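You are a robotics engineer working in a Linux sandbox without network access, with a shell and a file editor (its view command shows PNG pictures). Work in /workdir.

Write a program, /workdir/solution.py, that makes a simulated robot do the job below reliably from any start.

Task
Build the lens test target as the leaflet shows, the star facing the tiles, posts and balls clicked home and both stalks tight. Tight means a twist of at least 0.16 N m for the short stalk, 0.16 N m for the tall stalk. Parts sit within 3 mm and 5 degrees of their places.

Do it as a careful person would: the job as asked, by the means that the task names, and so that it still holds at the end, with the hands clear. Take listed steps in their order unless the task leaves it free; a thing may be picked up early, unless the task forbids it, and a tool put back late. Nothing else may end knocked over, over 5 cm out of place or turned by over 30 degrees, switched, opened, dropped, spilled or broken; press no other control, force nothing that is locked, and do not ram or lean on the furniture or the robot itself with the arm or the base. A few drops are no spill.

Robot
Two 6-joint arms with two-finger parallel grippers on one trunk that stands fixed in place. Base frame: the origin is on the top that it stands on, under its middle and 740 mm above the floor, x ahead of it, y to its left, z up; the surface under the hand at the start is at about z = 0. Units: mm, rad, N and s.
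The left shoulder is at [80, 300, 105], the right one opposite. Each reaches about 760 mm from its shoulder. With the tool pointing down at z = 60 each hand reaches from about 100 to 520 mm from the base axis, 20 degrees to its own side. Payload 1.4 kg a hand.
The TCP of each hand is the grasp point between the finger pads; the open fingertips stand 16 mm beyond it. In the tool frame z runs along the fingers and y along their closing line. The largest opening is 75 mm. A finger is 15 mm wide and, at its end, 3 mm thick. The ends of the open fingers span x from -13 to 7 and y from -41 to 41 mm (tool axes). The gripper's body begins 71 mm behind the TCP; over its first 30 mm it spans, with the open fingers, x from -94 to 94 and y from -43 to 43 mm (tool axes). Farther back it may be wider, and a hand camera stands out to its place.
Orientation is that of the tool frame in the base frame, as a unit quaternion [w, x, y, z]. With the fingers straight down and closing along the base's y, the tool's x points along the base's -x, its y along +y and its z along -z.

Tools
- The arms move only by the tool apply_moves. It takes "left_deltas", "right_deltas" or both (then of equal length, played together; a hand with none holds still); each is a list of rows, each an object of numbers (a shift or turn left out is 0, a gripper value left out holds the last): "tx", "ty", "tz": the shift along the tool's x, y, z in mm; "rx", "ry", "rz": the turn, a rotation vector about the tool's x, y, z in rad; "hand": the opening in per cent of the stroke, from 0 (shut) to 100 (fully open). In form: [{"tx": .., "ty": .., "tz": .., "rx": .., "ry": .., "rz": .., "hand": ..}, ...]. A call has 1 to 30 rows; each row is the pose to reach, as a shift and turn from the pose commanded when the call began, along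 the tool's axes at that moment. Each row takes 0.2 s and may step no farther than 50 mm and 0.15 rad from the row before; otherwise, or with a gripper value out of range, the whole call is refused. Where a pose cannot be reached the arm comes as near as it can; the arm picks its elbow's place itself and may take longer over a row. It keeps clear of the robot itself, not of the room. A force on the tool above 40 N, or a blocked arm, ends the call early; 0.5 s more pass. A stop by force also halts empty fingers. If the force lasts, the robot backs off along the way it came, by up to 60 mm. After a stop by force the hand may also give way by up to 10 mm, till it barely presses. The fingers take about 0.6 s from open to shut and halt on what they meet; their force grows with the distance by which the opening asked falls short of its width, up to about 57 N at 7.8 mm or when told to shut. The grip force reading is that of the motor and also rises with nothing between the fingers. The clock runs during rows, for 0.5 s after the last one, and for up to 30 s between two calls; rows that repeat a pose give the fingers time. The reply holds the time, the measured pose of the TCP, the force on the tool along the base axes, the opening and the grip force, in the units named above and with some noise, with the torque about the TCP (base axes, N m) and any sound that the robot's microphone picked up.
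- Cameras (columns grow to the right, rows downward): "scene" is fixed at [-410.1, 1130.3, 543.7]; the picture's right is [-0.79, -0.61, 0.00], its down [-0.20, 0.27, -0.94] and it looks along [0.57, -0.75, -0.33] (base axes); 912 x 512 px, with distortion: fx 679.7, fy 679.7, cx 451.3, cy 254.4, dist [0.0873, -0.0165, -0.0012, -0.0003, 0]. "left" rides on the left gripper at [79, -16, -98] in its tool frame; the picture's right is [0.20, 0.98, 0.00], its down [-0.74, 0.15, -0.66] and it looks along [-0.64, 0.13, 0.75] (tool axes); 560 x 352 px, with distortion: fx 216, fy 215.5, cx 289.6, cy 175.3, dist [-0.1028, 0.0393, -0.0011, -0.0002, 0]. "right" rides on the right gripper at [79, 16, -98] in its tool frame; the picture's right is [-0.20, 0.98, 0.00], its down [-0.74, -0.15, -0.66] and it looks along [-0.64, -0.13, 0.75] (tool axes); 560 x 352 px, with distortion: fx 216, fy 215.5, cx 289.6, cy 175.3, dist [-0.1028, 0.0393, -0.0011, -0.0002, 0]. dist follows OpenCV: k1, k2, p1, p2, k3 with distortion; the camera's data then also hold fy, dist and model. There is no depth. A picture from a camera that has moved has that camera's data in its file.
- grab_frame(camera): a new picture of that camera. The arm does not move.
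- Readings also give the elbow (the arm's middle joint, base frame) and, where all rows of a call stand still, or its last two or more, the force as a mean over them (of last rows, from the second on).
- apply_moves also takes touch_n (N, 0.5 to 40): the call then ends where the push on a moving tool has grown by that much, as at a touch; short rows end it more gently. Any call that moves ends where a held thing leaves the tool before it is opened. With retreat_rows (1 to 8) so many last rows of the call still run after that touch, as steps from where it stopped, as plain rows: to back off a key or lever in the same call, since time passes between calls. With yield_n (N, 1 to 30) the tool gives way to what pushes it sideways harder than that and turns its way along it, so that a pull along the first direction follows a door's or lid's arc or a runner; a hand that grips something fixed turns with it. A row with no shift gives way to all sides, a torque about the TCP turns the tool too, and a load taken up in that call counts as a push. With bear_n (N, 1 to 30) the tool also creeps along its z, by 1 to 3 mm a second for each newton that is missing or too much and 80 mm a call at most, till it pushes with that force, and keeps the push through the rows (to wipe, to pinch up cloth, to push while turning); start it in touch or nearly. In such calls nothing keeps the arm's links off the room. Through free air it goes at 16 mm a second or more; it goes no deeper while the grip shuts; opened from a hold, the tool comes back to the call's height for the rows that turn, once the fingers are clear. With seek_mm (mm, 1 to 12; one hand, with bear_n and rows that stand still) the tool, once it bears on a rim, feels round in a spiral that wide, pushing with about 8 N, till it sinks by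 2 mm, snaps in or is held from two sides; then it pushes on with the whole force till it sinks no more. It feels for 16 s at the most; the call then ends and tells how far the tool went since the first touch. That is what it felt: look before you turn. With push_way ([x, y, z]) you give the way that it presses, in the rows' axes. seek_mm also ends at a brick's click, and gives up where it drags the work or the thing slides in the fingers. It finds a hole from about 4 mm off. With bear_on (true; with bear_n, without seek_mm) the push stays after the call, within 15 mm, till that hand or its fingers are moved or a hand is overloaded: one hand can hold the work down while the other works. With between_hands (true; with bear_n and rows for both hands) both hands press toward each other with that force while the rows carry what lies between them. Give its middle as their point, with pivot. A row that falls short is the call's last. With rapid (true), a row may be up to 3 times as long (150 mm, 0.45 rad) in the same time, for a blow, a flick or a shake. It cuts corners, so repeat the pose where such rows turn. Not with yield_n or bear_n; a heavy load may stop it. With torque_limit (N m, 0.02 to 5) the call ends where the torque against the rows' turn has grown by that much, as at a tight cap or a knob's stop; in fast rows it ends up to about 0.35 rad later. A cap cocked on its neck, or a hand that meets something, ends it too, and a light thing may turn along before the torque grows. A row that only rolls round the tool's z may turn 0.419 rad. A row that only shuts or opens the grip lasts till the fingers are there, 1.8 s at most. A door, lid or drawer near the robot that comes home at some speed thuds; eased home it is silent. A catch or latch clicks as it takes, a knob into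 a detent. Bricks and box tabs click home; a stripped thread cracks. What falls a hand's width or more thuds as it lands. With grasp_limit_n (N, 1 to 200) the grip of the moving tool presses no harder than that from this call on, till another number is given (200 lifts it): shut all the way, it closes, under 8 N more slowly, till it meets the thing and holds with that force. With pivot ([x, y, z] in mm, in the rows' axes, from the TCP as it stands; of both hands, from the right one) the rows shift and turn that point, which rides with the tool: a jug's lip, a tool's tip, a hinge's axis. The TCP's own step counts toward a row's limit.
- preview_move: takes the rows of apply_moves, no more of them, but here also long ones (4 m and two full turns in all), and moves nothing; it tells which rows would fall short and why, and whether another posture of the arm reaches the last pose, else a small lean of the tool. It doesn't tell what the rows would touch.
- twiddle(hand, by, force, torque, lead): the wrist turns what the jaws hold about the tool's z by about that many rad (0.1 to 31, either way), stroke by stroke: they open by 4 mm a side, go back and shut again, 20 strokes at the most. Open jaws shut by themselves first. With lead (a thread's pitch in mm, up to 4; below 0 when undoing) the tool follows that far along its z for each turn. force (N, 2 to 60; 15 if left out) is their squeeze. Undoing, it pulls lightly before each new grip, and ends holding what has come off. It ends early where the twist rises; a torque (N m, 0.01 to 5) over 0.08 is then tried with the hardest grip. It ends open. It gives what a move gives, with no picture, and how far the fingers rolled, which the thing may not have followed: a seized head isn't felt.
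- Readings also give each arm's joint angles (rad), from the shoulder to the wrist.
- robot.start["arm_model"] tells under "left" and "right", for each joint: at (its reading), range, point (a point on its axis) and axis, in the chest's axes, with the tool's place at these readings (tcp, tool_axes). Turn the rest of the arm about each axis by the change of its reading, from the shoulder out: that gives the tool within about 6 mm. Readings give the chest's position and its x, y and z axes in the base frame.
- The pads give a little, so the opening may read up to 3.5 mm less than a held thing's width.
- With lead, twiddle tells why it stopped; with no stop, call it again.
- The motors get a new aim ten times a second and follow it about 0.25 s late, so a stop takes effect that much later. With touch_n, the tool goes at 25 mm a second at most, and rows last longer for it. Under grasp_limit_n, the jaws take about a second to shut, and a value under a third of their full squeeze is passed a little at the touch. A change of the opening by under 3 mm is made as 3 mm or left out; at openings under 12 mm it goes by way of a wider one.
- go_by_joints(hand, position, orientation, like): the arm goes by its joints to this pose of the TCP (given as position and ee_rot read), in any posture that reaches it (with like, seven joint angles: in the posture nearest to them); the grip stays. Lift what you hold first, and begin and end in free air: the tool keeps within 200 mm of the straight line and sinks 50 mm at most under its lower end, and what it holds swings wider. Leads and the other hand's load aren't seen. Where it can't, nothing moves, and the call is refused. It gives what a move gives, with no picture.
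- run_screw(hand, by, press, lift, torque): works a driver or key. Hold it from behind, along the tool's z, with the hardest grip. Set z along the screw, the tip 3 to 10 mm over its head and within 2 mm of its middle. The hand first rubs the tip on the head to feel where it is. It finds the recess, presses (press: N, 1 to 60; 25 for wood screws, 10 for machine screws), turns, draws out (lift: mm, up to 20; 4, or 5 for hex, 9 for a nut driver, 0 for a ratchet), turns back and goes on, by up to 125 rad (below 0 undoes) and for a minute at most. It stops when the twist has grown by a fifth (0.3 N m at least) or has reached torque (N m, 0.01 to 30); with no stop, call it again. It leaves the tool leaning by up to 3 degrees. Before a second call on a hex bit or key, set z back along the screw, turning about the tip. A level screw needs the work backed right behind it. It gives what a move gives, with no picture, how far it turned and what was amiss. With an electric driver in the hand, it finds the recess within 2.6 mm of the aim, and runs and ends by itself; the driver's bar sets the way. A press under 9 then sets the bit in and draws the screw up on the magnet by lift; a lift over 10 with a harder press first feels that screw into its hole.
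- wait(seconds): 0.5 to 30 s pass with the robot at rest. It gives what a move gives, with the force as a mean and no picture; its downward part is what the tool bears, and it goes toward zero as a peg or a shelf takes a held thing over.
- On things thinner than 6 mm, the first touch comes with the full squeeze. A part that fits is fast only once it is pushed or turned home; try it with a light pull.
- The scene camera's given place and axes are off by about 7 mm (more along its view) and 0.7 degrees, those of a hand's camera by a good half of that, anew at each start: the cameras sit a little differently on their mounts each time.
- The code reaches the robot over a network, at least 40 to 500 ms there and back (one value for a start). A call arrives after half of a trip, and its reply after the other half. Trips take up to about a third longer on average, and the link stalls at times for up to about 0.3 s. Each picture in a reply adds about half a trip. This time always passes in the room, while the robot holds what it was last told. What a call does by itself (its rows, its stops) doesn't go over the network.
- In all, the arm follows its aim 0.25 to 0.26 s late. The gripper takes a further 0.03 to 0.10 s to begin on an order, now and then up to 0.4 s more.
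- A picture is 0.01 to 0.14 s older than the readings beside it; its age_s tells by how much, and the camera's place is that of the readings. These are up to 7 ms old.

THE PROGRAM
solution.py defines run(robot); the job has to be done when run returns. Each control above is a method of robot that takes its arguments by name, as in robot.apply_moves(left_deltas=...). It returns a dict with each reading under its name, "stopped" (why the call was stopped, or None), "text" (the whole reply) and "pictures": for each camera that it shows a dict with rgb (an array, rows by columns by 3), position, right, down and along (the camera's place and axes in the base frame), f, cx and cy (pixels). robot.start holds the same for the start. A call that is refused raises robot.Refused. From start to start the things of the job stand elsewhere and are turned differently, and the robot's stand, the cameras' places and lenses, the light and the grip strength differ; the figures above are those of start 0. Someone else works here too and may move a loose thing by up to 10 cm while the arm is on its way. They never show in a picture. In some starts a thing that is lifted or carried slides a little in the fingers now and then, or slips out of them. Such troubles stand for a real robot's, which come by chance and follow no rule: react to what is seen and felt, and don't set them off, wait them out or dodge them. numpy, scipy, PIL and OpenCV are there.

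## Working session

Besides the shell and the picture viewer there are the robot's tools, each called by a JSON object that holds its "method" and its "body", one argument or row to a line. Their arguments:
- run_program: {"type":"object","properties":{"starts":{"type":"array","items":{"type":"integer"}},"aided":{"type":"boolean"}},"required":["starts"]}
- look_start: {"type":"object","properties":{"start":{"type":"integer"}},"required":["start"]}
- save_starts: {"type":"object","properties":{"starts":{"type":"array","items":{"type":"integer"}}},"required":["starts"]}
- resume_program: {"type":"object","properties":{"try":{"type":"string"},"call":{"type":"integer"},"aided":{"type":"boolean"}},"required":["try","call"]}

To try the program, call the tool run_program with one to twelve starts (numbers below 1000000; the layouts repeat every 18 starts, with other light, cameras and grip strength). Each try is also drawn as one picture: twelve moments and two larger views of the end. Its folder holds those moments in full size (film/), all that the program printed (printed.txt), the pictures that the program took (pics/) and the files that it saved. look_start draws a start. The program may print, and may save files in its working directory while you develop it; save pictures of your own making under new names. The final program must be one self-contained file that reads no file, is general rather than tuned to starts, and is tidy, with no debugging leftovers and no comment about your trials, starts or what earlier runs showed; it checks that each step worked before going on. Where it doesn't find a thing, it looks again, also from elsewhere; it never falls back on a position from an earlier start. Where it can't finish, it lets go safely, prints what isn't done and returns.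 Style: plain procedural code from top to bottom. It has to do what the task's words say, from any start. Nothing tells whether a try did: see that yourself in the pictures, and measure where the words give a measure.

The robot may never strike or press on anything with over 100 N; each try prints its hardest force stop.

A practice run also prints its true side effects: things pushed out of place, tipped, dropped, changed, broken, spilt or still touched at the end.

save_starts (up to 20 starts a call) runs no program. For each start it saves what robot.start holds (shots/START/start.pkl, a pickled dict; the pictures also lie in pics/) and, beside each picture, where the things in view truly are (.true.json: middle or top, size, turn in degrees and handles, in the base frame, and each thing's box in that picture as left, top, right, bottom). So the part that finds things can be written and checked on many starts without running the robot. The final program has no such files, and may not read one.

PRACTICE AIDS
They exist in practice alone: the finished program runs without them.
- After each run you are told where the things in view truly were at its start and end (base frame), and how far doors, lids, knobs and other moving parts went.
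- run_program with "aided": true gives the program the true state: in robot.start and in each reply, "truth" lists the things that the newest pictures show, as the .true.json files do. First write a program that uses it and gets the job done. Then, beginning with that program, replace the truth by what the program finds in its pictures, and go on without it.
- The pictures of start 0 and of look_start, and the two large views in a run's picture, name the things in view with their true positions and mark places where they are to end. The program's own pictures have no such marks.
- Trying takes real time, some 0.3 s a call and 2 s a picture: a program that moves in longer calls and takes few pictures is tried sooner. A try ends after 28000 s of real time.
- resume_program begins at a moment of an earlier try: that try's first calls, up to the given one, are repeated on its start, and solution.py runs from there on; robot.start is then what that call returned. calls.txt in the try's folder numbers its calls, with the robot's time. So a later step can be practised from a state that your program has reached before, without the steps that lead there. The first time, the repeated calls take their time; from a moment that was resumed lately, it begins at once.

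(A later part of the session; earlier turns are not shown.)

```bash
cd /workdir; cat src/32_parts.py src/40_vision.py src/50_calibration.py
```

```text
# ---------------------------------------------------------------- the parts and their seats on the base

BASE_TOP, MAT_TOP, POCKET = 28.0, 8.0, 6.0
TILE_ROWS = (("black", "grey", "white"), ("yellow", "purple", "teal"), ("blue", "green", "red"))
TILE_PLACES = {colour: (18 - 46 * row, 46 * column - 46) for row, colours in enumerate(TILE_ROWS)
               for column, colour in enumerate(colours)}
SOCKETS = {"right": (80, -85), "left": (80, 85)}
STUDS = {"tall": (0.5, 114), "short": (-73, 114)}
STALK_HEIGHTS = {"tall": 80.0, "short": 45.0}
RAMP_PLACE = (-35, -114)
SOCKET_HEIGHT, STUD_HEIGHT, POST_HEIGHT, BALL_MIDDLE = 12.0, 10.0, 118.0, 26.4

# Mean and spread of brightness, redness, blueness and roughness (see tints).
COLOURS = {
    "mat": ((0, 0, 0, 0), (0.35, 0.025, 0.03, 0.03)),
    "table": ((-0.1, 0.14, -0.19, 0), (0.35, 0.035, 0.045, 0.03)),
    "white": ((0.18, -0.04, 0.11, 0.02), (0.2, 0.04, 0.05, 0.06)),
    "grey": ((-0.45, -0.04, 0.13, 0.02), (0.25, 0.04, 0.06, 0.05)),
    "black": ((-1.4, -0.02, 0.09, 0.08), (0.45, 0.08, 0.13, 0.12)),
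    "yellow": ((-0.15, 0.13, -1.4, 0.02), (0.4, 0.08, 0.35, 0.08)),
    "purple": ((-0.9, 0.62, 0.82, 0.04), (0.4, 0.2, 0.25, 0.1)),
    "teal": ((-0.25, -1.15, 0.19, 0.03), (0.4, 0.35, 0.15, 0.1)),
    "blue": ((-0.85, -0.33, 0.85, 0.04), (0.4, 0.18, 0.25, 0.1)),
    "green": ((-0.35, -0.78, -0.53, 0.03), (0.4, 0.25, 0.2, 0.1)),
    "red": ((-1.1, 1.08, 0.05, 0.04), (0.4, 0.25, 0.18, 0.1)),
    "orange": ((-0.45, 0.59, -0.55, 0.03), (0.35, 0.1, 0.2, 0.08)),
    "walnut": ((-0.85, 0.28, -0.35, 0.03), (0.35, 0.08, 0.12, 0.06)),
    "brass": ((-0.5, 0.23, -0.95, 0.08), (0.45, 0.08, 0.3, 0.08)),
    "steel": ((-0.5, 0, 0.02, 0.06), (0.3, 0.04, 0.05, 0.06)),
    "mirror": ((-0.38, 0.01, 0.03, 0.11), (0.35, 0.06, 0.1, 0.04)),
    "scale": ((0.12, -0.03, 0.09, 0.07), (0.35, 0.05, 0.07, 0.08)),
    "print": ((-0.35, -0.02, 0.08, 0.09), (0.3, 0.03, 0.04, 0.07)),
}

BASE = shape([block((-100, 100), (-150, 150), (-16.3, 0), 0.4, spacing=6, shade=1)]
             + [block((x - 12.3, x + 12.3), (y - 14.4, y + 14.4), (0, SOCKET_HEIGHT), 0.5, spacing=4) for x, y in SOCKETS.values()]
             + [drum([(0, 2.8), (STUD_HEIGHT, 2.8)], place) for place in STUDS.values()],
             [rim(oblong(x, y, 0, 29.4, 29.4), POCKET) for x, y in TILE_PLACES.values()]
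             + [rim(oblong(*RAMP_PLACE, 0, 101.3, 37.3), POCKET)]
             + [rim(oblong(x, y, SOCKET_HEIGHT, 16.9, 21), SOCKET_HEIGHT) for x, y in SOCKETS.values()])
MAT = shape([block((-185, 135), (-420, 420), (-BASE_TOP, MAT_TOP - BASE_TOP), spacing=8)])
LEAFLET = shape([solid([(x + 0.28 * z, y, z - BASE_TOP) for x in (143, 260) for y in (-205, 205) for z in (0, 285)], spacing=500)])
TABLE = shape([block((-2000, 2000), (-2000, 2000), (-500, 0), spacing=5000)])
HOLDER_PLACES = {"right post": (40, -265), "left post": (40, -200), "star chart": (102, -270)}
HOLDERS = shape([block((x - a, x + a), (y - b, y + b), (MAT.high[2], MAT.high[2] + height), 0.4)
                 for (x, y), (a, b, height) in zip(HOLDER_PLACES.values(), [(14, 15.5, 11.5)] * 2 + [(7.5, 87.5, 14)])])

TILES = {colour: shape([block((-13.95, 13.95), (-13.95, 13.95), (0, 17.9), 0.8, colour=colour)]) for colour in TILE_PLACES}
POST = shape([block(x, (-9.9, 9.9), (0, POST_HEIGHT), 0.4, spacing=4, colour="steel") for x in ((2.65, 8), (-8, -2.65))]
             + [block((-3, 3), (-4.8, 4.8), (0, POST_HEIGHT - 0.1), spacing=8, colour="steel"),
                drum([(POST_HEIGHT - 1, 3), (129.3, 3), (130.8, 1.8)])])
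CHART = shape([block((-2, 2), (-79, 79), (0, 102), 0.4, spacing=3, colour="print")])
RAIL = shape([block((-10, 10), (-100, 100), (0, 12), 0.5, spacing=3, colour="orange")],
             [rim(ring(3.7, 12, (0, y), 16), 12) for y in (-85, 85)])
RAMP = shape([prism([(-50, 0), (50, 0), (50, 67.8), (-50, 12.3)], 17.9, spacing=3),
              prism([(-30, 0), (50, 0), (50, 42)], 17.8, spacing=None, colour="walnut"),
              prism([(-49, 12.3), (-42, 9), (49, 58), (49, 66.8)], 15, spacing=None, colour="scale")])
STALKS = {kind: shape([drum([(0, 12.8), (14, 12.8)], bevel=0.5, colour=colour), drum([(13, 6.45), (top, 6.45)], colour=colour),
                       drum([(top - 1, 3), (top + 7.7, 3), (top + 8.9, 2)])], round_z=True)
          for (kind, top), colour in zip(STALK_HEIGHTS.items(), ("black", "brass"))}
BALLS = {colour: shape([globe(BALL_MIDDLE * EZ, 18.95, colour), drum([(0, 9), (14, 9)], colour="black")], round_z=True)
         for colour in ("grey", "mirror")}


def new_part(kind, name, form, seat, rests, turns):
    """seat: its pose on the base. rests: the tilts (rotation vectors in degrees) in which it can lie.
    turns: in how many ways about z it fits its seat."""
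    return Record(kind=kind, name=name, form=form, seat=pose(seat), rests=pose(rot=turn(np.array(rests) * DEG)), turns=turns,
                  at=None, placed=False)


def new_parts():
    """The parts in the order of the leaflet."""
    upright, over_x, over_y = (0, 0, 0), (90, 0, 0), (0, 90, 0)
    parts = [new_part("tile", colour + " tile", TILES[colour], (x, y, -POCKET), [upright, over_x], 4)
             for colour, (x, y) in TILE_PLACES.items()]
    parts += [new_part("post", side + " post", POST, (x, y, 0), [upright, over_x, over_y], 2) for side, (x, y) in SOCKETS.items()]
    x = SOCKETS["left"][0]
    parts += [new_part("chart", "star chart", CHART, (x, 0, SOCKET_HEIGHT), [upright], 1),
              new_part("rail", "rail", RAIL, (x, 0, POST_HEIGHT), [upright, over_y], 2),
              new_part("ramp", "ramp", RAMP, (*RAMP_PLACE, -POCKET), [upright, over_x, (-90, 0, 0)], 1)]
    parts += [new_part("stalk", kind + " stalk", STALKS[kind], (x, y, 0), [upright, (0, lying, 0)], 24)
              for (kind, (x, y)), lying in zip(STUDS.items(), (95.5, 101.5))]
    parts += [new_part("ball", colour + " ball", BALLS[colour], (*STUDS[kind], STALK_HEIGHTS[kind]), [(0, 77, 0), upright], 24)
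              for colour, kind in zip(BALLS, STUDS)]
    return parts
# ---------------------------------------------------------------- fitting shapes to pictures

def make_view(picture):
    axes = np.array([picture["right"], picture["down"], picture["along"]]).T
    return Record(rgb=np.asarray(picture["rgb"], np.uint8), at=pose(picture["position"], Rotation.from_matrix(axes).as_matrix()),
                  lens=np.array([picture["f"], picture.get("fy", picture["f"]), picture["cx"], picture["cy"]], float),
                  bend=np.asarray(picture.get("dist", np.zeros(5)), float), screens=[])


def pixels(view, flat):
    """Pixels of points on the camera's plane at distance 1."""
    k1, k2, p1, p2, k3 = view.bend
    x, y = flat[..., 0], flat[..., 1]
    square = x * x + y * y
    gain = 1 + square * (k1 + square * (k2 + square * k3)) + 2 * (p1 * y + p2 * x)
    return np.stack([x * gain + p2 * square, y * gain + p1 * square], -1) * view.lens[:2] + view.lens[2:]


def project(view, points, border=4):
    """Pixels of points, and which of them lie in the picture."""
    local = (points - view.at[:3, 3]) @ view.at[:3, :3]
    flat = np.clip(local[..., :2] / np.maximum(local[..., 2:], 1), -2, 2)
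    spots = pixels(view, flat)
    size = np.array(view.rgb.shape[1::-1])
    return spots, (local[..., 2] > 15) & ((spots > border) & (spots < size - 1 - border)).all(-1)


def read_at(image, spots):
    """An image's values at any array of pixels."""
    flat = spots.reshape(-1, 2).astype(np.float32)
    padded = np.resize(flat, (len(flat) // 1024 + 1, 1024, 2)) if len(flat) else np.zeros((1, 1, 2), np.float32)
    values = cv2.remap(image, padded, None, cv2.INTER_LINEAR, borderMode=cv2.BORDER_REPLICATE)
    return values.reshape((-1,) + image.shape[2:])[:len(flat)].reshape(spots.shape[:-1] + image.shape[2:]).astype(np.float32)


def unscreened(view, points, screens, grow=1.0):
    """Which points the camera sees past the screens (pairs of shape and pose)."""
    seen = np.ones(len(points), bool)
    for form, at in screens if len(points) else ():
        back = inverse(at)
        seen &= ~screened(form, carry(back, view.at[:3, 3]), carry(back, points), grow)
    return seen


def seen_edges(view, form, at, screens=()):
    """The edge points of a shape that a view should show, in the shape's frame."""
    eye = carry(inverse(at), view.at[:3, 3])
    points, ways, shades, contour = outline(form, eye, view.lens[0])
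    keep = np.flatnonzero(project(view, carry(at, points))[1])
    if len(form.solids) > 1 and len(keep):
        keep = keep[~screened(form, eye, eye + (points[keep] - eye) * (3 if form.silhouette else 1), -0.25)]
    keep = keep[unscreened(view, carry(at, points[keep]), view.screens + list(screens))]
    return points[keep], ways[keep], shades[keep], contour[keep]


def find_edges(view, points, ways, shades, reach):
    """Searches across each expected edge. Gives the normal of the plane through the camera and the edge found,
    scaled so that it measures pixels, and a weight for how clear that edge is."""
    rot, focal = view.at[:3, :3], view.lens[0]
    local, ways = (points - view.at[:3, 3]) @ rot, ways @ rot
    flat = local[:, :2] / local[:, 2:]
    along = unit(ways[:, :2] - flat * ways[:, 2:])
    across = np.c_[-along[:, 1], along[:, 0]]
    offsets = np.arange(-reach - 1.5, reach + 1.51, 0.5)
    grid = across[:, None, None] * offsets[:, None, None] + along[:, None, None] * np.array([-1.2, 0, 1.2])[:, None]
    profile = read_at(view.rgb, pixels(view, flat[:, None, None] + grid / focal)).mean(2)
    slope = (profile[:, 4:] + profile[:, 3:-1] - profile[:, 1:-3] - profile[:, :-4]) / 2
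    strength = np.where(shades[:, None] != 0, np.maximum(slope.mean(2) * shades[:, None], 0), np.sqrt((slope ** 2).mean(2)))
    middle, offsets = strength[:, 1:-1], offsets[3:-3]
    merit = ((middle >= strength[:, :-2]) & (middle > strength[:, 2:])) * np.sqrt(middle) * np.exp(-(offsets / reach) ** 2 / 1.3)
    best, index = merit.argmax(1), np.arange(len(points))
    before, peak, after = (strength[index, best + k] for k in range(3))
    found = offsets[best] + np.clip(0.25 * (before - after) / np.minimum(before - 2 * peak + after, -1e-6), -0.5, 0.5)
    normals = np.c_[across, -(across * flat).sum(1) - found / focal] * focal / local[:, 2:]
    return normals @ rot.T, (merit.max(1) > 0) * np.clip((peak - 2.5) / 7, 0, 1)


def belief(shift, angle):
    """The information of a pose known to so many mm and degrees along the outer axes."""
    return np.diag(1 / np.r_[np.ones(3) * shift, np.ones(3) * angle * DEG] ** 2)


def carried_over(lever):
    """Turns a small step of a pose into the step at a point that lies a lever away."""
    return np.block([[np.eye(3), np.cross(lever, np.eye(3))], [np.zeros((3, 3)), np.eye(3)]])


EDGE_NOISE = 0.7


def fit_shape(form, at, views, reaches, prior, anchor=None, screens=(), slack=0.01):
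    """Moves a shape until its edges meet those in the views, searching by each of the reaches (pixels) in turn.

    The prior ties its middle to the anchor (its first pose, if none is given); slack is how far each camera may lie off.
    The result holds the pose, the information won, the number of edge points in view and the share that was met."""
    anchor = at if anchor is None else anchor
    offsets = np.zeros((len(views), 3))
    result = Record(at=at, info=np.zeros((6, 6)), count=0, support=0.0)
    for reach in reaches:
        looks = []
        for view, offset in zip(views, offsets):
            points, ways, shades, _ = seen_edges(view, form, shifted(at, offset), screens)
            if len(points) > 3:
                normals, weights = find_edges(view, carry(at, points) + offset, ways @ at[:3, :3].T, shades, reach)
                looks.append((points, normals, normals @ view.at[:3, 3], weights, offset))
        if not looks:
            return result
        if form.round_z:
            axis = np.r_[0, 0, 0, at[:3, 2]]
            anchor = pose(anchor[:3, 3], swing(at[:3, 2], anchor[:3, 2]) @ at[:3, :3])
        for _ in range(3):
            lever = carried_over(at[:3, :3] @ form.centre)
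            tie = lever.T @ prior @ lever + (1e8 * np.outer(axis, axis) if form.round_z else 0)
            pull = lever.T @ prior @ gap(anchor @ pose(form.centre), at @ pose(form.centre))
            info, met, updates = 0, [], []
            for points, normals, levels, weights, offset in looks:
                levers = points @ at[:3, :3].T
                misses = ((levers + at[:3, 3] + offset) * normals).sum(1) - levels
                slopes = np.c_[normals, np.cross(levers, normals)]
                trusted = slopes.T * weights / (1 + (2.5 * misses / reach) ** 2) ** 2 / EDGE_NOISE ** 2
                own, push = trusted @ slopes, -trusted @ misses
                give = np.linalg.inv(own[:3, :3] + np.eye(3) / slack ** 2)
                free = give @ (push[:3] - offset / slack ** 2)
                info, pull = info + own - own[:, :3] @ give @ own[:3], pull + push - own[:, :3] @ free
                met.extend(weights * np.exp(-(misses / 0.9) ** 2))
                updates.append((offset, free, give @ own[:3]))
            step = np.linalg.solve(info + tie, pull)
            at = nudge(at, step)
            for offset, free, coupling in updates:
                offset += free - coupling @ step
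        result = Record(at=at, info=info, count=len(met), support=np.mean(met))
    return result


def fits(form, starts, views, reaches, prior, anchor=None, screens=()):
    """The best supported of the fits from several first poses."""
    results = [fit_shape(form, at, views, reaches, prior, anchor, screens) for at in starts]
    return max(results, key=lambda result: result.support)


# ---------------------------------------------------------------- calibrating the arms

def camera_pose(arm, joints, play):
    return true_tool(arm, joints, play) @ arm.mount


ARM_NOISE = np.linalg.inv(belief(0.4, 0.1))


def calibrate(arm):
    """Finds the faults of an arm's readings that best explain its sightings of the base."""
    for _ in range(3):
        info, pull = np.diag(FAULT_SPREAD ** -2.0), -arm.fault / FAULT_SPREAD ** 2
        for sight in arm.sightings:
            camera = camera_pose(arm, sight.joints, sight.play)
            miss = gap(sight.base, camera @ sight.seen)
            lever = carried_over(sight.base[:3, 3] - camera[:3, 3])
            trust = np.linalg.inv(sight.noise + lever @ ARM_NOISE @ lever.T)
            trust = trust / (1 + miss @ trust @ miss / 40)
            slopes = fault_slopes(arm, sight.joints, sight.play, sight.base[:3, 3])
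            info, pull = info + slopes.T @ trust @ slopes, pull + slopes.T @ trust @ miss
        arm.doubt = np.linalg.inv(info)
        arm.fault = arm.fault + arm.doubt @ pull
```

```bash
cd /workdir; cat src/55_clearance.py src/60_motion.py src/70_survey.py src/72_base.py
```

```text
# ---------------------------------------------------------------- keeping clear

def finger_spheres():
    spheres = []
    for z in (14, 8, 1, -6, -13, -22, -32, -43, -54, -65):
        back, outer = 0.884 * z - 19.8, np.interp(z, (-54, -12, 15), (25.2, 7.5, 2.7))
        for x in np.linspace(6, back, 2 + int(-back / 14)):
            spheres += [(x, y, z, np.interp(z, (-50, 0), (3.5, 1))) for y in (0, outer)]
    return np.array(spheres)


FINGER_SPHERES = finger_spheres()
BODY_SPHERES = np.array([(x, y, z, 11) for x in (-1, -22, -44, -66, -85) for y in (-36, -18, 0, 18, 36) for z in (-75,)]
                        + [(x, y, -90, 14) for x in (-14, -76) for y in (-32, 0, 32)]
                        + [(-44, 0, z, 36) for z in (-110, -140, -170)]
                        + [(x, 0, z, 15) for x, z in ((0, -130), (22, -125), (44, -118), (62, -112))], float)
PEDESTAL = shape([drum([(0, 45), (135, 45)]), block((-40, 40), (-105, 105), (0, 6), spacing=500)])
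POLE = shape([drum([(0, 52), (75, 52)]), solid(np.vstack([ring(30, 70, count=8), ring(30, 900, (-120, 0), 8)]), spacing=500)])


def hand_spheres(hand, width, load=None):
    """Rows of centre and radius that cover the gripper and its load (a shape and its pose), in the tool frame."""
    finger = FINGER_SPHERES + [0, width / 2, 0, 0]
    spheres = [finger, finger * [1, -1, 1, 1], BODY_SPHERES, [(84, -16 * SIDE[hand], -105, 24)]]
    return np.vstack(spheres + ([] if load is None else [part_spheres(*load)]))


def part_spheres(form, at):
    cells = np.unique(np.floor(form.point / 9 + 0.01), axis=0, return_index=True)[1]
    spheres = np.vstack([np.c_[form.point, form.bevel][cells]] + [np.r_[s.corners[0], s.bevel] for s in form.solids if s.ball])
    return np.c_[carry(at, spheres[:, :3]), spheres[:, 3]]


LINK_RADII = np.array([44, 44, 48, 48, 38, 38, 38, 40])


def link_centres(hand, joints):
    points = arm_chain(hand, joints)[1]
    shares = np.array([[0.6, 0.4, 0, 0], [0.3, 0.7, 0, 0], [0, 1, 0, 0], [0, 0.8, 0.2, 0], [0, 0.6, 0.4, 0],
                       [0, 0.4, 0.6, 0], [0, 0.2, 0.8, 0], [0, 0, 1, 0]])
    return shares @ points[..., 1:5, :]


def distances(form, points, far):
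    """How far points in a shape's frame lie outside it, up to far."""
    result = np.full(len(points), float(far))
    near = np.flatnonzero(((points > form.low - far) & (points < form.high + far)).all(1))
    for piece in form.solids if len(near) else ():
        close = near[((points[near] > piece.low - far) & (points[near] < piece.high + far)).all(1)]
        if piece.ball:
            outside = np.linalg.norm(points[close] - piece.corners[0], axis=1) - piece.bevel
        else:
            outside = (points[close] @ piece.planes[:, :3].T + piece.planes[:, 3]).max(1)
        result[close] = np.minimum(result[close], outside)
    return result


def room(centres, radii, obstacles, enough=25):
    """The least gap between each set of spheres and the obstacles (pairs of shape and pose), up to enough."""
    flat, far = centres.reshape(-1, 3), enough + radii.max()
    least = np.full(len(flat), float(far))
    middle = (flat.min(0) + flat.max(0)) / 2
    spread = np.linalg.norm(flat.max(0) - middle)
    for form, at in obstacles:
        if np.linalg.norm(carry(at, form.centre) - middle) < spread + form.radius + far:
            least = np.minimum(least, distances(form, carry(inverse(at), flat), far))
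    return np.minimum((least.reshape(centres.shape[:-1]) - radii).min(-1), enough)


def arm_room(arm, joints, spheres, obstacles, enough=25):
    """The least gap that the arm and the spheres on its tool keep from the obstacles and from the upper arm."""
    tool, points, _ = arm_chain(arm.name, joints)
    upper = unit(points[..., 2:3, :] - points[..., 1:2, :])
    away = carry(tool, spheres[:, :3]) - points[..., 1:2, :]
    away -= upper * np.clip((away * upper).sum(-1, keepdims=True), 0, 264)
    own = (np.linalg.norm(away, axis=-1) - spheres[:, 3] - 45).min(-1)
    hand = room(carry(true_tool(arm, joints), spheres[:, :3]), spheres[:, 3], obstacles, enough)
    return np.minimum(np.minimum(own, hand), room(link_centres(arm.name, joints), LINK_RADII, obstacles, enough))


def arm_shape(arm):
    """An arm as an obstacle and screen."""
    tool = true_tool(arm, arm.joints, arm.play)
    hand = np.array([(-44, 0, -160, 45), (-44, 0, -100, 70), (-25, 0, -40, 62), (30, 0, -122, 25), (82, 0, -105, 38), (0, 0, 0, 45)])
    centres = np.vstack([link_centres(arm.name, arm.joints), carry(tool, hand[:, :3])])
    return shape([globe(centre, radius) for centre, radius in zip(centres, np.r_[LINK_RADII, hand[:, 3]])]), np.eye(4)


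def obstacles_for(world, arm, without=None):
    things = [(part.form, part.at) for part in world.parts if part.at is not None and part is not without]
    return world.floors + world.fixtures + things + [arm_shape(world.arms[OTHER[arm.name]])]


# ---------------------------------------------------------------- moving

ROW_KEYS = ("tx", "ty", "tz", "rx", "ry", "rz")
STROKE = 75.0
PLAY = 0.002


def take_up_play(arm, first_joint):
    arm.play = float(np.clip(arm.play + (first_joint - arm.joints[0]) / PLAY, -1, 1))


def note(world, reply):
    """Keeps the readings of a reply."""
    for arm in world.arms.values():
        joints = read_joints(arm.name, reply)
        take_up_play(arm, joints[0])
        arm.joints, arm.width, arm.force = joints, reply[arm.name + "_width"], np.array(reply[arm.name + "_force"])
    return reply


def tool_now(arm):
    return true_tool(arm, arm.joints, arm.play)


def send(world, arm, path, opening=None, **options):
    """One call that takes the arm through rows of joints."""
    local = inverse(arm_chain(arm.name, arm.joints)[0]) @ arm_chain(arm.name, np.asarray(path))[0]
    rows = [dict(zip(ROW_KEYS, step.tolist())) for step in gap(local, np.eye(4))]
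    if opening is not None:
        rows = [dict(row, hand=float(np.clip(100 * opening / STROKE, 0, 100))) for row in rows]
    return note(world, world.robot.apply_moves(**{arm.name + "_deltas": rows}, **options))


def spaced(arm, curve, pace):
    """Rows along a dense curve of joints that start and end gently; pace is the longest step in mm."""
    tools = arm_chain(arm.name, curve)[0]
    steps = gap(tools[1:], tools[:-1])
    effort = np.max([np.linalg.norm(steps[:, :3], axis=1) / pace, np.linalg.norm(steps[:, 3:], axis=1) / 0.135,
                     np.abs(np.diff(curve, axis=0)).max(1) / 0.2], 0)
    done = np.r_[0, np.cumsum(effort + 1e-9)]
    count = int(np.ceil(done[-1])) + (2 if done[-1] > 1 else 0)
    strides = np.minimum(1, 0.45 * np.minimum(np.arange(count) + 1, count - np.arange(count)))
    while strides.sum() < done[-1] and count > 1:
        strides = np.insert(strides, count // 2, 1)
    marks = np.cumsum(strides) / strides.sum() * done[-1]
    return np.stack([np.interp(marks, done, column) for column in curve.T], -1)


def follow(world, arm, curve, opening=None, pace=42):
    """Follows a curve of joints through free air."""
    rows = spaced(arm, curve, pace)
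    for part in np.array_split(rows, 1 + (len(rows) - 1) // 22):
        reply = send(world, arm, part, opening)
        miss = gap(arm_chain(arm.name, part[-1])[0], arm_chain(arm.name, arm.joints)[0])
        if reply["stopped"] or np.linalg.norm(miss[:3]) > 20 or np.linalg.norm(miss[3:]) > 0.15:
            raise Failed(f"the {arm.name} arm was held up ({reply['stopped'] or 'it fell short'})")


def bezier(corners, count):
    share = np.linspace(0, 1, count)[:, None]
    return np.hstack([(1 - share) ** 3, 3 * share * (1 - share) ** 2, 3 * share ** 2 * (1 - share), share ** 3]) @ corners


def within_range(joints):
    return np.clip(joints, JOINT_LOW + 0.05, JOINT_HIGH - 0.05)


def raised(arm, joints, height):
    return within_range(arm_solve(arm.name, shifted(arm_chain(arm.name, joints)[0], height * EZ))[0])


def route(world, arm, start, goal, spheres, obstacles):
    """A curve of joints that keeps well clear, but for its ends, or None."""
    first, last = arm_room(arm, np.array([start, goal]), spheres, obstacles)
    bends = [(0, 0, 0.33), (50, 50, 0.2), (90, 90, 0), (160, 160, 0.1), (160, 40, 0), (40, 160, 0), (260, 260, 0)]
    best, best_spare = None, -6.0
    for attempt in range(70):
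        rise, fall, share = bends[attempt % len(bends)]
        middle = np.array([raised(arm, start + share * (goal - start), rise), raised(arm, goal + share * (start - goal), fall)])
        if attempt >= len(bends):
            middle += world.dice.normal(size=(2, 6)) * [0.3, 0.3, 0.3, 0.5, 0.5, 0.6] * (0.3 + attempt / 60)
        curve = bezier(np.vstack([start, within_range(middle), goal]), 200)
        rows = spaced(arm, curve, 14)
        ways = np.cumsum(np.linalg.norm(np.diff(arm_chain(arm.name, np.vstack([start, rows]))[0][:, :3, 3], axis=0), axis=1))
        wanted = np.minimum(16, np.minimum(first + 0.2 * ways, last + 0.2 * (ways[-1] - ways)) - 1.5)
        gaps = arm_room(arm, rows, spheres, obstacles)
        spare = (gaps - wanted).min()
        if spare > best_spare and gaps.min() > min(first, last, 5) - 2 and np.abs(curve[:, 4]).max() < 1.4:
            best, best_spare = curve, spare
        if best_spare >= 0:
            break
    return best


def travel(world, arm, goal, opening=None):
    """Takes an arm, with what it holds, to these joints round all known things."""
    load = arm.load and (arm.load.form, arm.grasp)
    spheres = np.vstack([hand_spheres(arm.name, width, load) for width in {arm.width, opening or arm.width}])
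    curve = route(world, arm, arm.joints, goal, spheres, obstacles_for(world, arm))
    if curve is None:
        raise Failed(f"there is no clear way for the {arm.name} arm")
    follow(world, arm, curve, opening, 34 if arm.load else 42)


# ---------------------------------------------------------------- looking round

# Joints of the right arm (the left mirrors them) from which its camera sees all of its side of the table.
LOOKOUTS = np.array([[0.7, -0.6, 2.0, 1.3, 0.4, -0.6], [0.2, 0.2, 1.5, 1.3, 0.6, -1.6], [-0.1, 0.0, 1.6, 1.3, 0.3, -1.8],
                     [-0.6, -0.7, 2.1, 1.4, 0.5, -1.9], [-0.4, 0.1, 1.4, 1.0, -0.5, -1.9], [-1.0, 0.3, 1.3, 1.4, 0.5, -1.9],
                     [-1.7, 0.2, 1.6, 1.4, 0.9, -1.6], [-0.7, -0.7, 2.1, 1.3, -0.5, 0.9], [1.6, 0.0, 1.8, 1.4, -0.8, 1.9],
                     [0.0, -0.4, 2.2, 1.1, -0.8, 1.9]])
PARKED = np.array([-1.2, -0.6, 2.0, 1.2, 0.0, 0.0])
UNSEEN = shape([block((-300, 900), (-900, 900), (0, 145), spacing=5000),
                solid([(x + 0.28 * z, y, z) for x in (435, 900) for y in (-900, 900) for z in (0, 330)], spacing=5000)])


def mirrored(hand, joints):
    return joints * np.array([-SIDE[hand], 1, 1, 1, -SIDE[hand], -SIDE[hand]])


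def aim_view(arm, view):
    """Sets a hand camera's view where the arm's calibration puts it."""
    tool = true_tool(arm, view.joints, view.play)
    view.at = tool @ arm.mount
    view.screens = [(fingers(arm.name, view.width), tool)] + view.blockers


def snap(world, arm):
    view = make_view(world.robot.grab_frame(camera=arm.name)["pictures"][arm.name])
    view.hand, view.joints, view.play, view.width = arm.name, arm.joints, arm.play, arm.width
    links = shape([globe(centre, radius) for centre, radius in zip(link_centres(arm.name, arm.joints), LINK_RADII)])
    view.blockers = [(links, np.eye(4)), arm_shape(world.arms[OTHER[arm.name]])] + world.trunk
    aim_view(arm, view)
    return view


def park(world, arm):
    if np.abs(arm.joints - mirrored(arm.name, PARKED)).max() > 0.1:
        travel(world, arm, mirrored(arm.name, PARKED))


def tour(world, arm):
    """Pictures from all the lookouts of one arm."""
    park(world, world.arms[OTHER[arm.name]])
    views = []
    for number, joints in enumerate(LOOKOUTS):
        travel(world, arm, mirrored(arm.name, joints), 35 if number % 3 == 0 else 13)
        views.append(snap(world, arm))
    return views


def new_world(robot):
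    trunk = [(POLE, np.eye(4))] + [(PEDESTAL, pose(arm_foot(hand))) for hand in SIDE]
    arms = {hand: Record(name=hand, fault=np.zeros(len(FAULT_SPREAD)), mount=camera_mount(hand), sightings=[], load=None,
                         grasp=None, joints=read_joints(hand, robot.start), play=0.0) for hand in SIDE}
    world = Record(robot=robot, arms=arms, trunk=trunk, fixtures=trunk, floors=[(UNSEEN, np.eye(4))],
                   parts=new_parts(), dice=np.random.default_rng(1))
    note(world, robot.start)
    return world


def rise(world):
    """Leans both arms back, which lifts the hands straight off whatever they stand over."""
    for arm in world.arms.values():
        lean = np.clip(arm.joints[1] + 0.6, 0, 0.4) * np.eye(6)[1]
        follow(world, arm, np.linspace(arm.joints, arm.joints - lean, 20))


# ---------------------------------------------------------------- finding the base and calibrating on it

def measure_mount(arm, views):
    """Finds from the fingers' outline how the camera sits on the gripper."""
    views = [Record(**dict(vars(view), at=camera_mount(arm.name), screens=[])) for view in views]
    same = [view for view in views if abs(view.width - views[0].width) < 0.5][:3]
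    anchor, prior = np.eye(4), belief(4, 0.4)
    starts = pose(list(itertools.product((-4, 0, 4), (-3, 3), (-4, 0, 4))))
    at = fits(fingers(arm.name, views[0].width), starts, same, (12, 8, 5, 3), prior, anchor).at
    for view in views:
        result = fit_shape(fingers(arm.name, view.width), at, [view], (3, 2), prior, anchor)
        if result.support > 0.5:
            at, anchor, prior = result.at, result.at, prior + result.info
    arm.mount = inverse(at) @ camera_mount(arm.name)


def level_grid(step, low, high):
    x, y = np.meshgrid(np.arange(low[0], high[0], step), np.arange(low[1], high[1], step), indexing="ij")
    return np.stack([x, y, 0 * x], -1).astype(float)


def tints(view, white=(0, 0), screens=()):
    """A picture as brightness against the table, redness and blueness against the white, and roughness.
    It holds NaN where the robot or the screens hide the table."""
    height, width = view.rgb.shape[:2]
    spots = np.stack(np.meshgrid(np.arange(1.5, width, 4), np.arange(1.5, height, 4)), -1)
    flat = (spots - view.lens[2:]) / view.lens[:2]
    for _ in range(4):
        flat = flat + 0.8 * (spots - pixels(view, flat)) / view.lens[:2]
    rays = np.dstack([flat, np.ones(flat.shape[:2])]).reshape(-1, 3) @ view.at[:3, :3].T
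    ground = view.at[:3, 3] + rays * view.at[2, 3] / np.maximum(-rays[:, 2:], 0.1)
    clear = unscreened(view, ground, view.screens + list(screens), 2).reshape(spots.shape[:2])
    table = clear & (np.abs(ground - [280, 0, 0]) < [340, 760, 1]).all(1).reshape(clear.shape)
    red, green, blue = cv2.split(np.log(cv2.GaussianBlur(view.rgb.astype(np.float32), (0, 0), 0.8) + 3))
    level = np.percentile(green[2::4, 2::4][table if table.any() else ~table], 65)
    rough = cv2.blur(np.abs(green - cv2.blur(green, (5, 5))), (5, 5))
    image = np.dstack([green - level, red - green - white[0], blue - green - white[1], rough]).astype(np.float32)
    image[cv2.resize(clear.astype(np.float32), (width, height)) < 0.9] = np.nan
    return image


def tints_at(view, image, points):
    spots, inside = project(view, points, 1)
    return np.where(inside[..., None], read_at(image, spots), np.nan)


def mean_seen(values, least=0.3):
    """The mean over the first axis of all that is not NaN."""
    return np.nansum(values, 0) / (np.isfinite(values).sum(0) + least)


def swept(field, points, values, yaw, step):
    """For each cell of a level field, the sum of the values times the field at the points round it."""
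    cells = np.round(points[:, :2] @ turn(yaw * EZ)[:2, :2].T / step).astype(int)
    half = np.abs(cells).max()
    kernel = np.zeros((2 * half + 1, 2 * half + 1), np.float32)
    np.add.at(kernel, tuple((cells + half).T), values)
    return cv2.filter2D(field.astype(np.float32), -1, kernel, borderType=cv2.BORDER_CONSTANT)


def plate_likeness(image):
    """The plate is darker and less red than the table and the mat."""
    return np.clip(-2 * (image[..., :1] + image[..., 1:2]), 0, 1)


def guess_base(views):
    """The place of the plate, as far as uncalibrated views tell it."""
    grid = level_grid(6, (60, -660), (660, 660)) + BASE_TOP * EZ
    dark = mean_seen(np.array([plate_likeness(tints_at(view, tints(view), grid))[..., 0] for view in views]))
    patch = level_grid(3, (-135, -185), (136, 186)).reshape(-1, 3)
    inside = (np.abs(patch[:, :2]) < BASE.high[:2]).all(1)
    yaws = np.arange(-40, 41, 4) * DEG
    scores = np.array([swept(dark, patch, np.where(inside, 1 / inside.sum(), -1 / (~inside).sum()), yaw, 6) for yaw in yaws])
    yaw, i, j = np.unravel_index(scores.argmax(), scores.shape)
    return pose(grid[i, j], turn(yaws[yaw] * EZ))


def likely_turns(view, base):
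    """The few poses of the base, turned about the camera, whose outline best parts dark from light."""
    edge = BASE.solids[0].edges[::3]
    edge = edge[np.abs(edge[:, 2] + 0.4) < 0.01]
    outward = edge[:, 6:9] * [1, 1, 0] + edge[:, 9:12] * [1, 1, 0]
    steps = itertools.product(np.arange(-0.14, 0.15, 0.02), np.arange(-0.14, 0.15, 0.02), np.arange(-0.2, 0.21, 0.04))
    poses = view.at @ pose(rot=turn(list(steps))) @ inverse(view.at) @ base
    image = plate_likeness(tints(view))
    inner, outer = (tints_at(view, image, carry(poses, edge[:, :3] + out * outward))[..., 0] for out in (-7, 14))
    return poses[np.argsort(-mean_seen((inner - outer).T, 8))[[0, 4, 12]]]


def sight_base(world, arm, view, wide=False):
    """Fits the base in one view. A good fit joins the arm's sightings."""
    aim_view(arm, view)
    prior, screens = belief(15, 3), [(part.form, part.at) for part in world.parts if part.at is not None]
    if len(seen_edges(view, BASE, world.base, screens)[0]) < (200 if wide else 60):
        return
    if wide:
        result = fits(BASE, likely_turns(view, world.base), [view], (10, 7, 5, 3, 2), prior)
    else:
        result = fit_shape(BASE, world.base, [view], (6, 4, 3, 2), prior, None, screens)
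    if result.support > 0.45 and result.count >= 60:
        arm.sightings.append(Record(joints=view.joints, play=view.play, base=world.base, seen=inverse(view.at) @ result.at,
                                    noise=np.linalg.inv(result.info + prior)))


def resight(world, views, wide=False):
    """Calibrates both arms anew on these views."""
    for arm in world.arms.values():
        arm.sightings = []
        for view in views:
            if view.hand == arm.name:
                sight_base(world, arm, view, wide)
        calibrate(arm)
    for view in views:
        aim_view(world.arms[view.hand], view)


def calibrate_on_base(world, views):
    """Finds the base, and with it the faults of both arms and the colour of the mat in their cameras."""
    world.base = guess_base(views)
    for wide in (True, True, False):
        resight(world, views, wide)
        drift = np.mean([gap(mounts(arm)[0] @ world.base, world.base) for arm in world.arms.values()], 0)
        world.base[:] = nudge(world.base, -drift * [1, 1, 0, 0, 0, 1])
        for arm in world.arms.values():
            calibrate(arm)
    for view in views:
        aim_view(world.arms[view.hand], view)
    mat = level_grid(10, MAT.low + 20, MAT.high - 20).reshape(-1, 3) + MAT.high[2] * EZ
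    mat = carry(world.base, mat[np.abs(mat[:, 1]) > BASE.high[1] + 30])
    for arm in world.arms.values():
        arm.white = np.nanmedian(np.vstack([tints_at(view, tints(view), mat) for view in views if view.hand == arm.name]), 0)[1:3]
```

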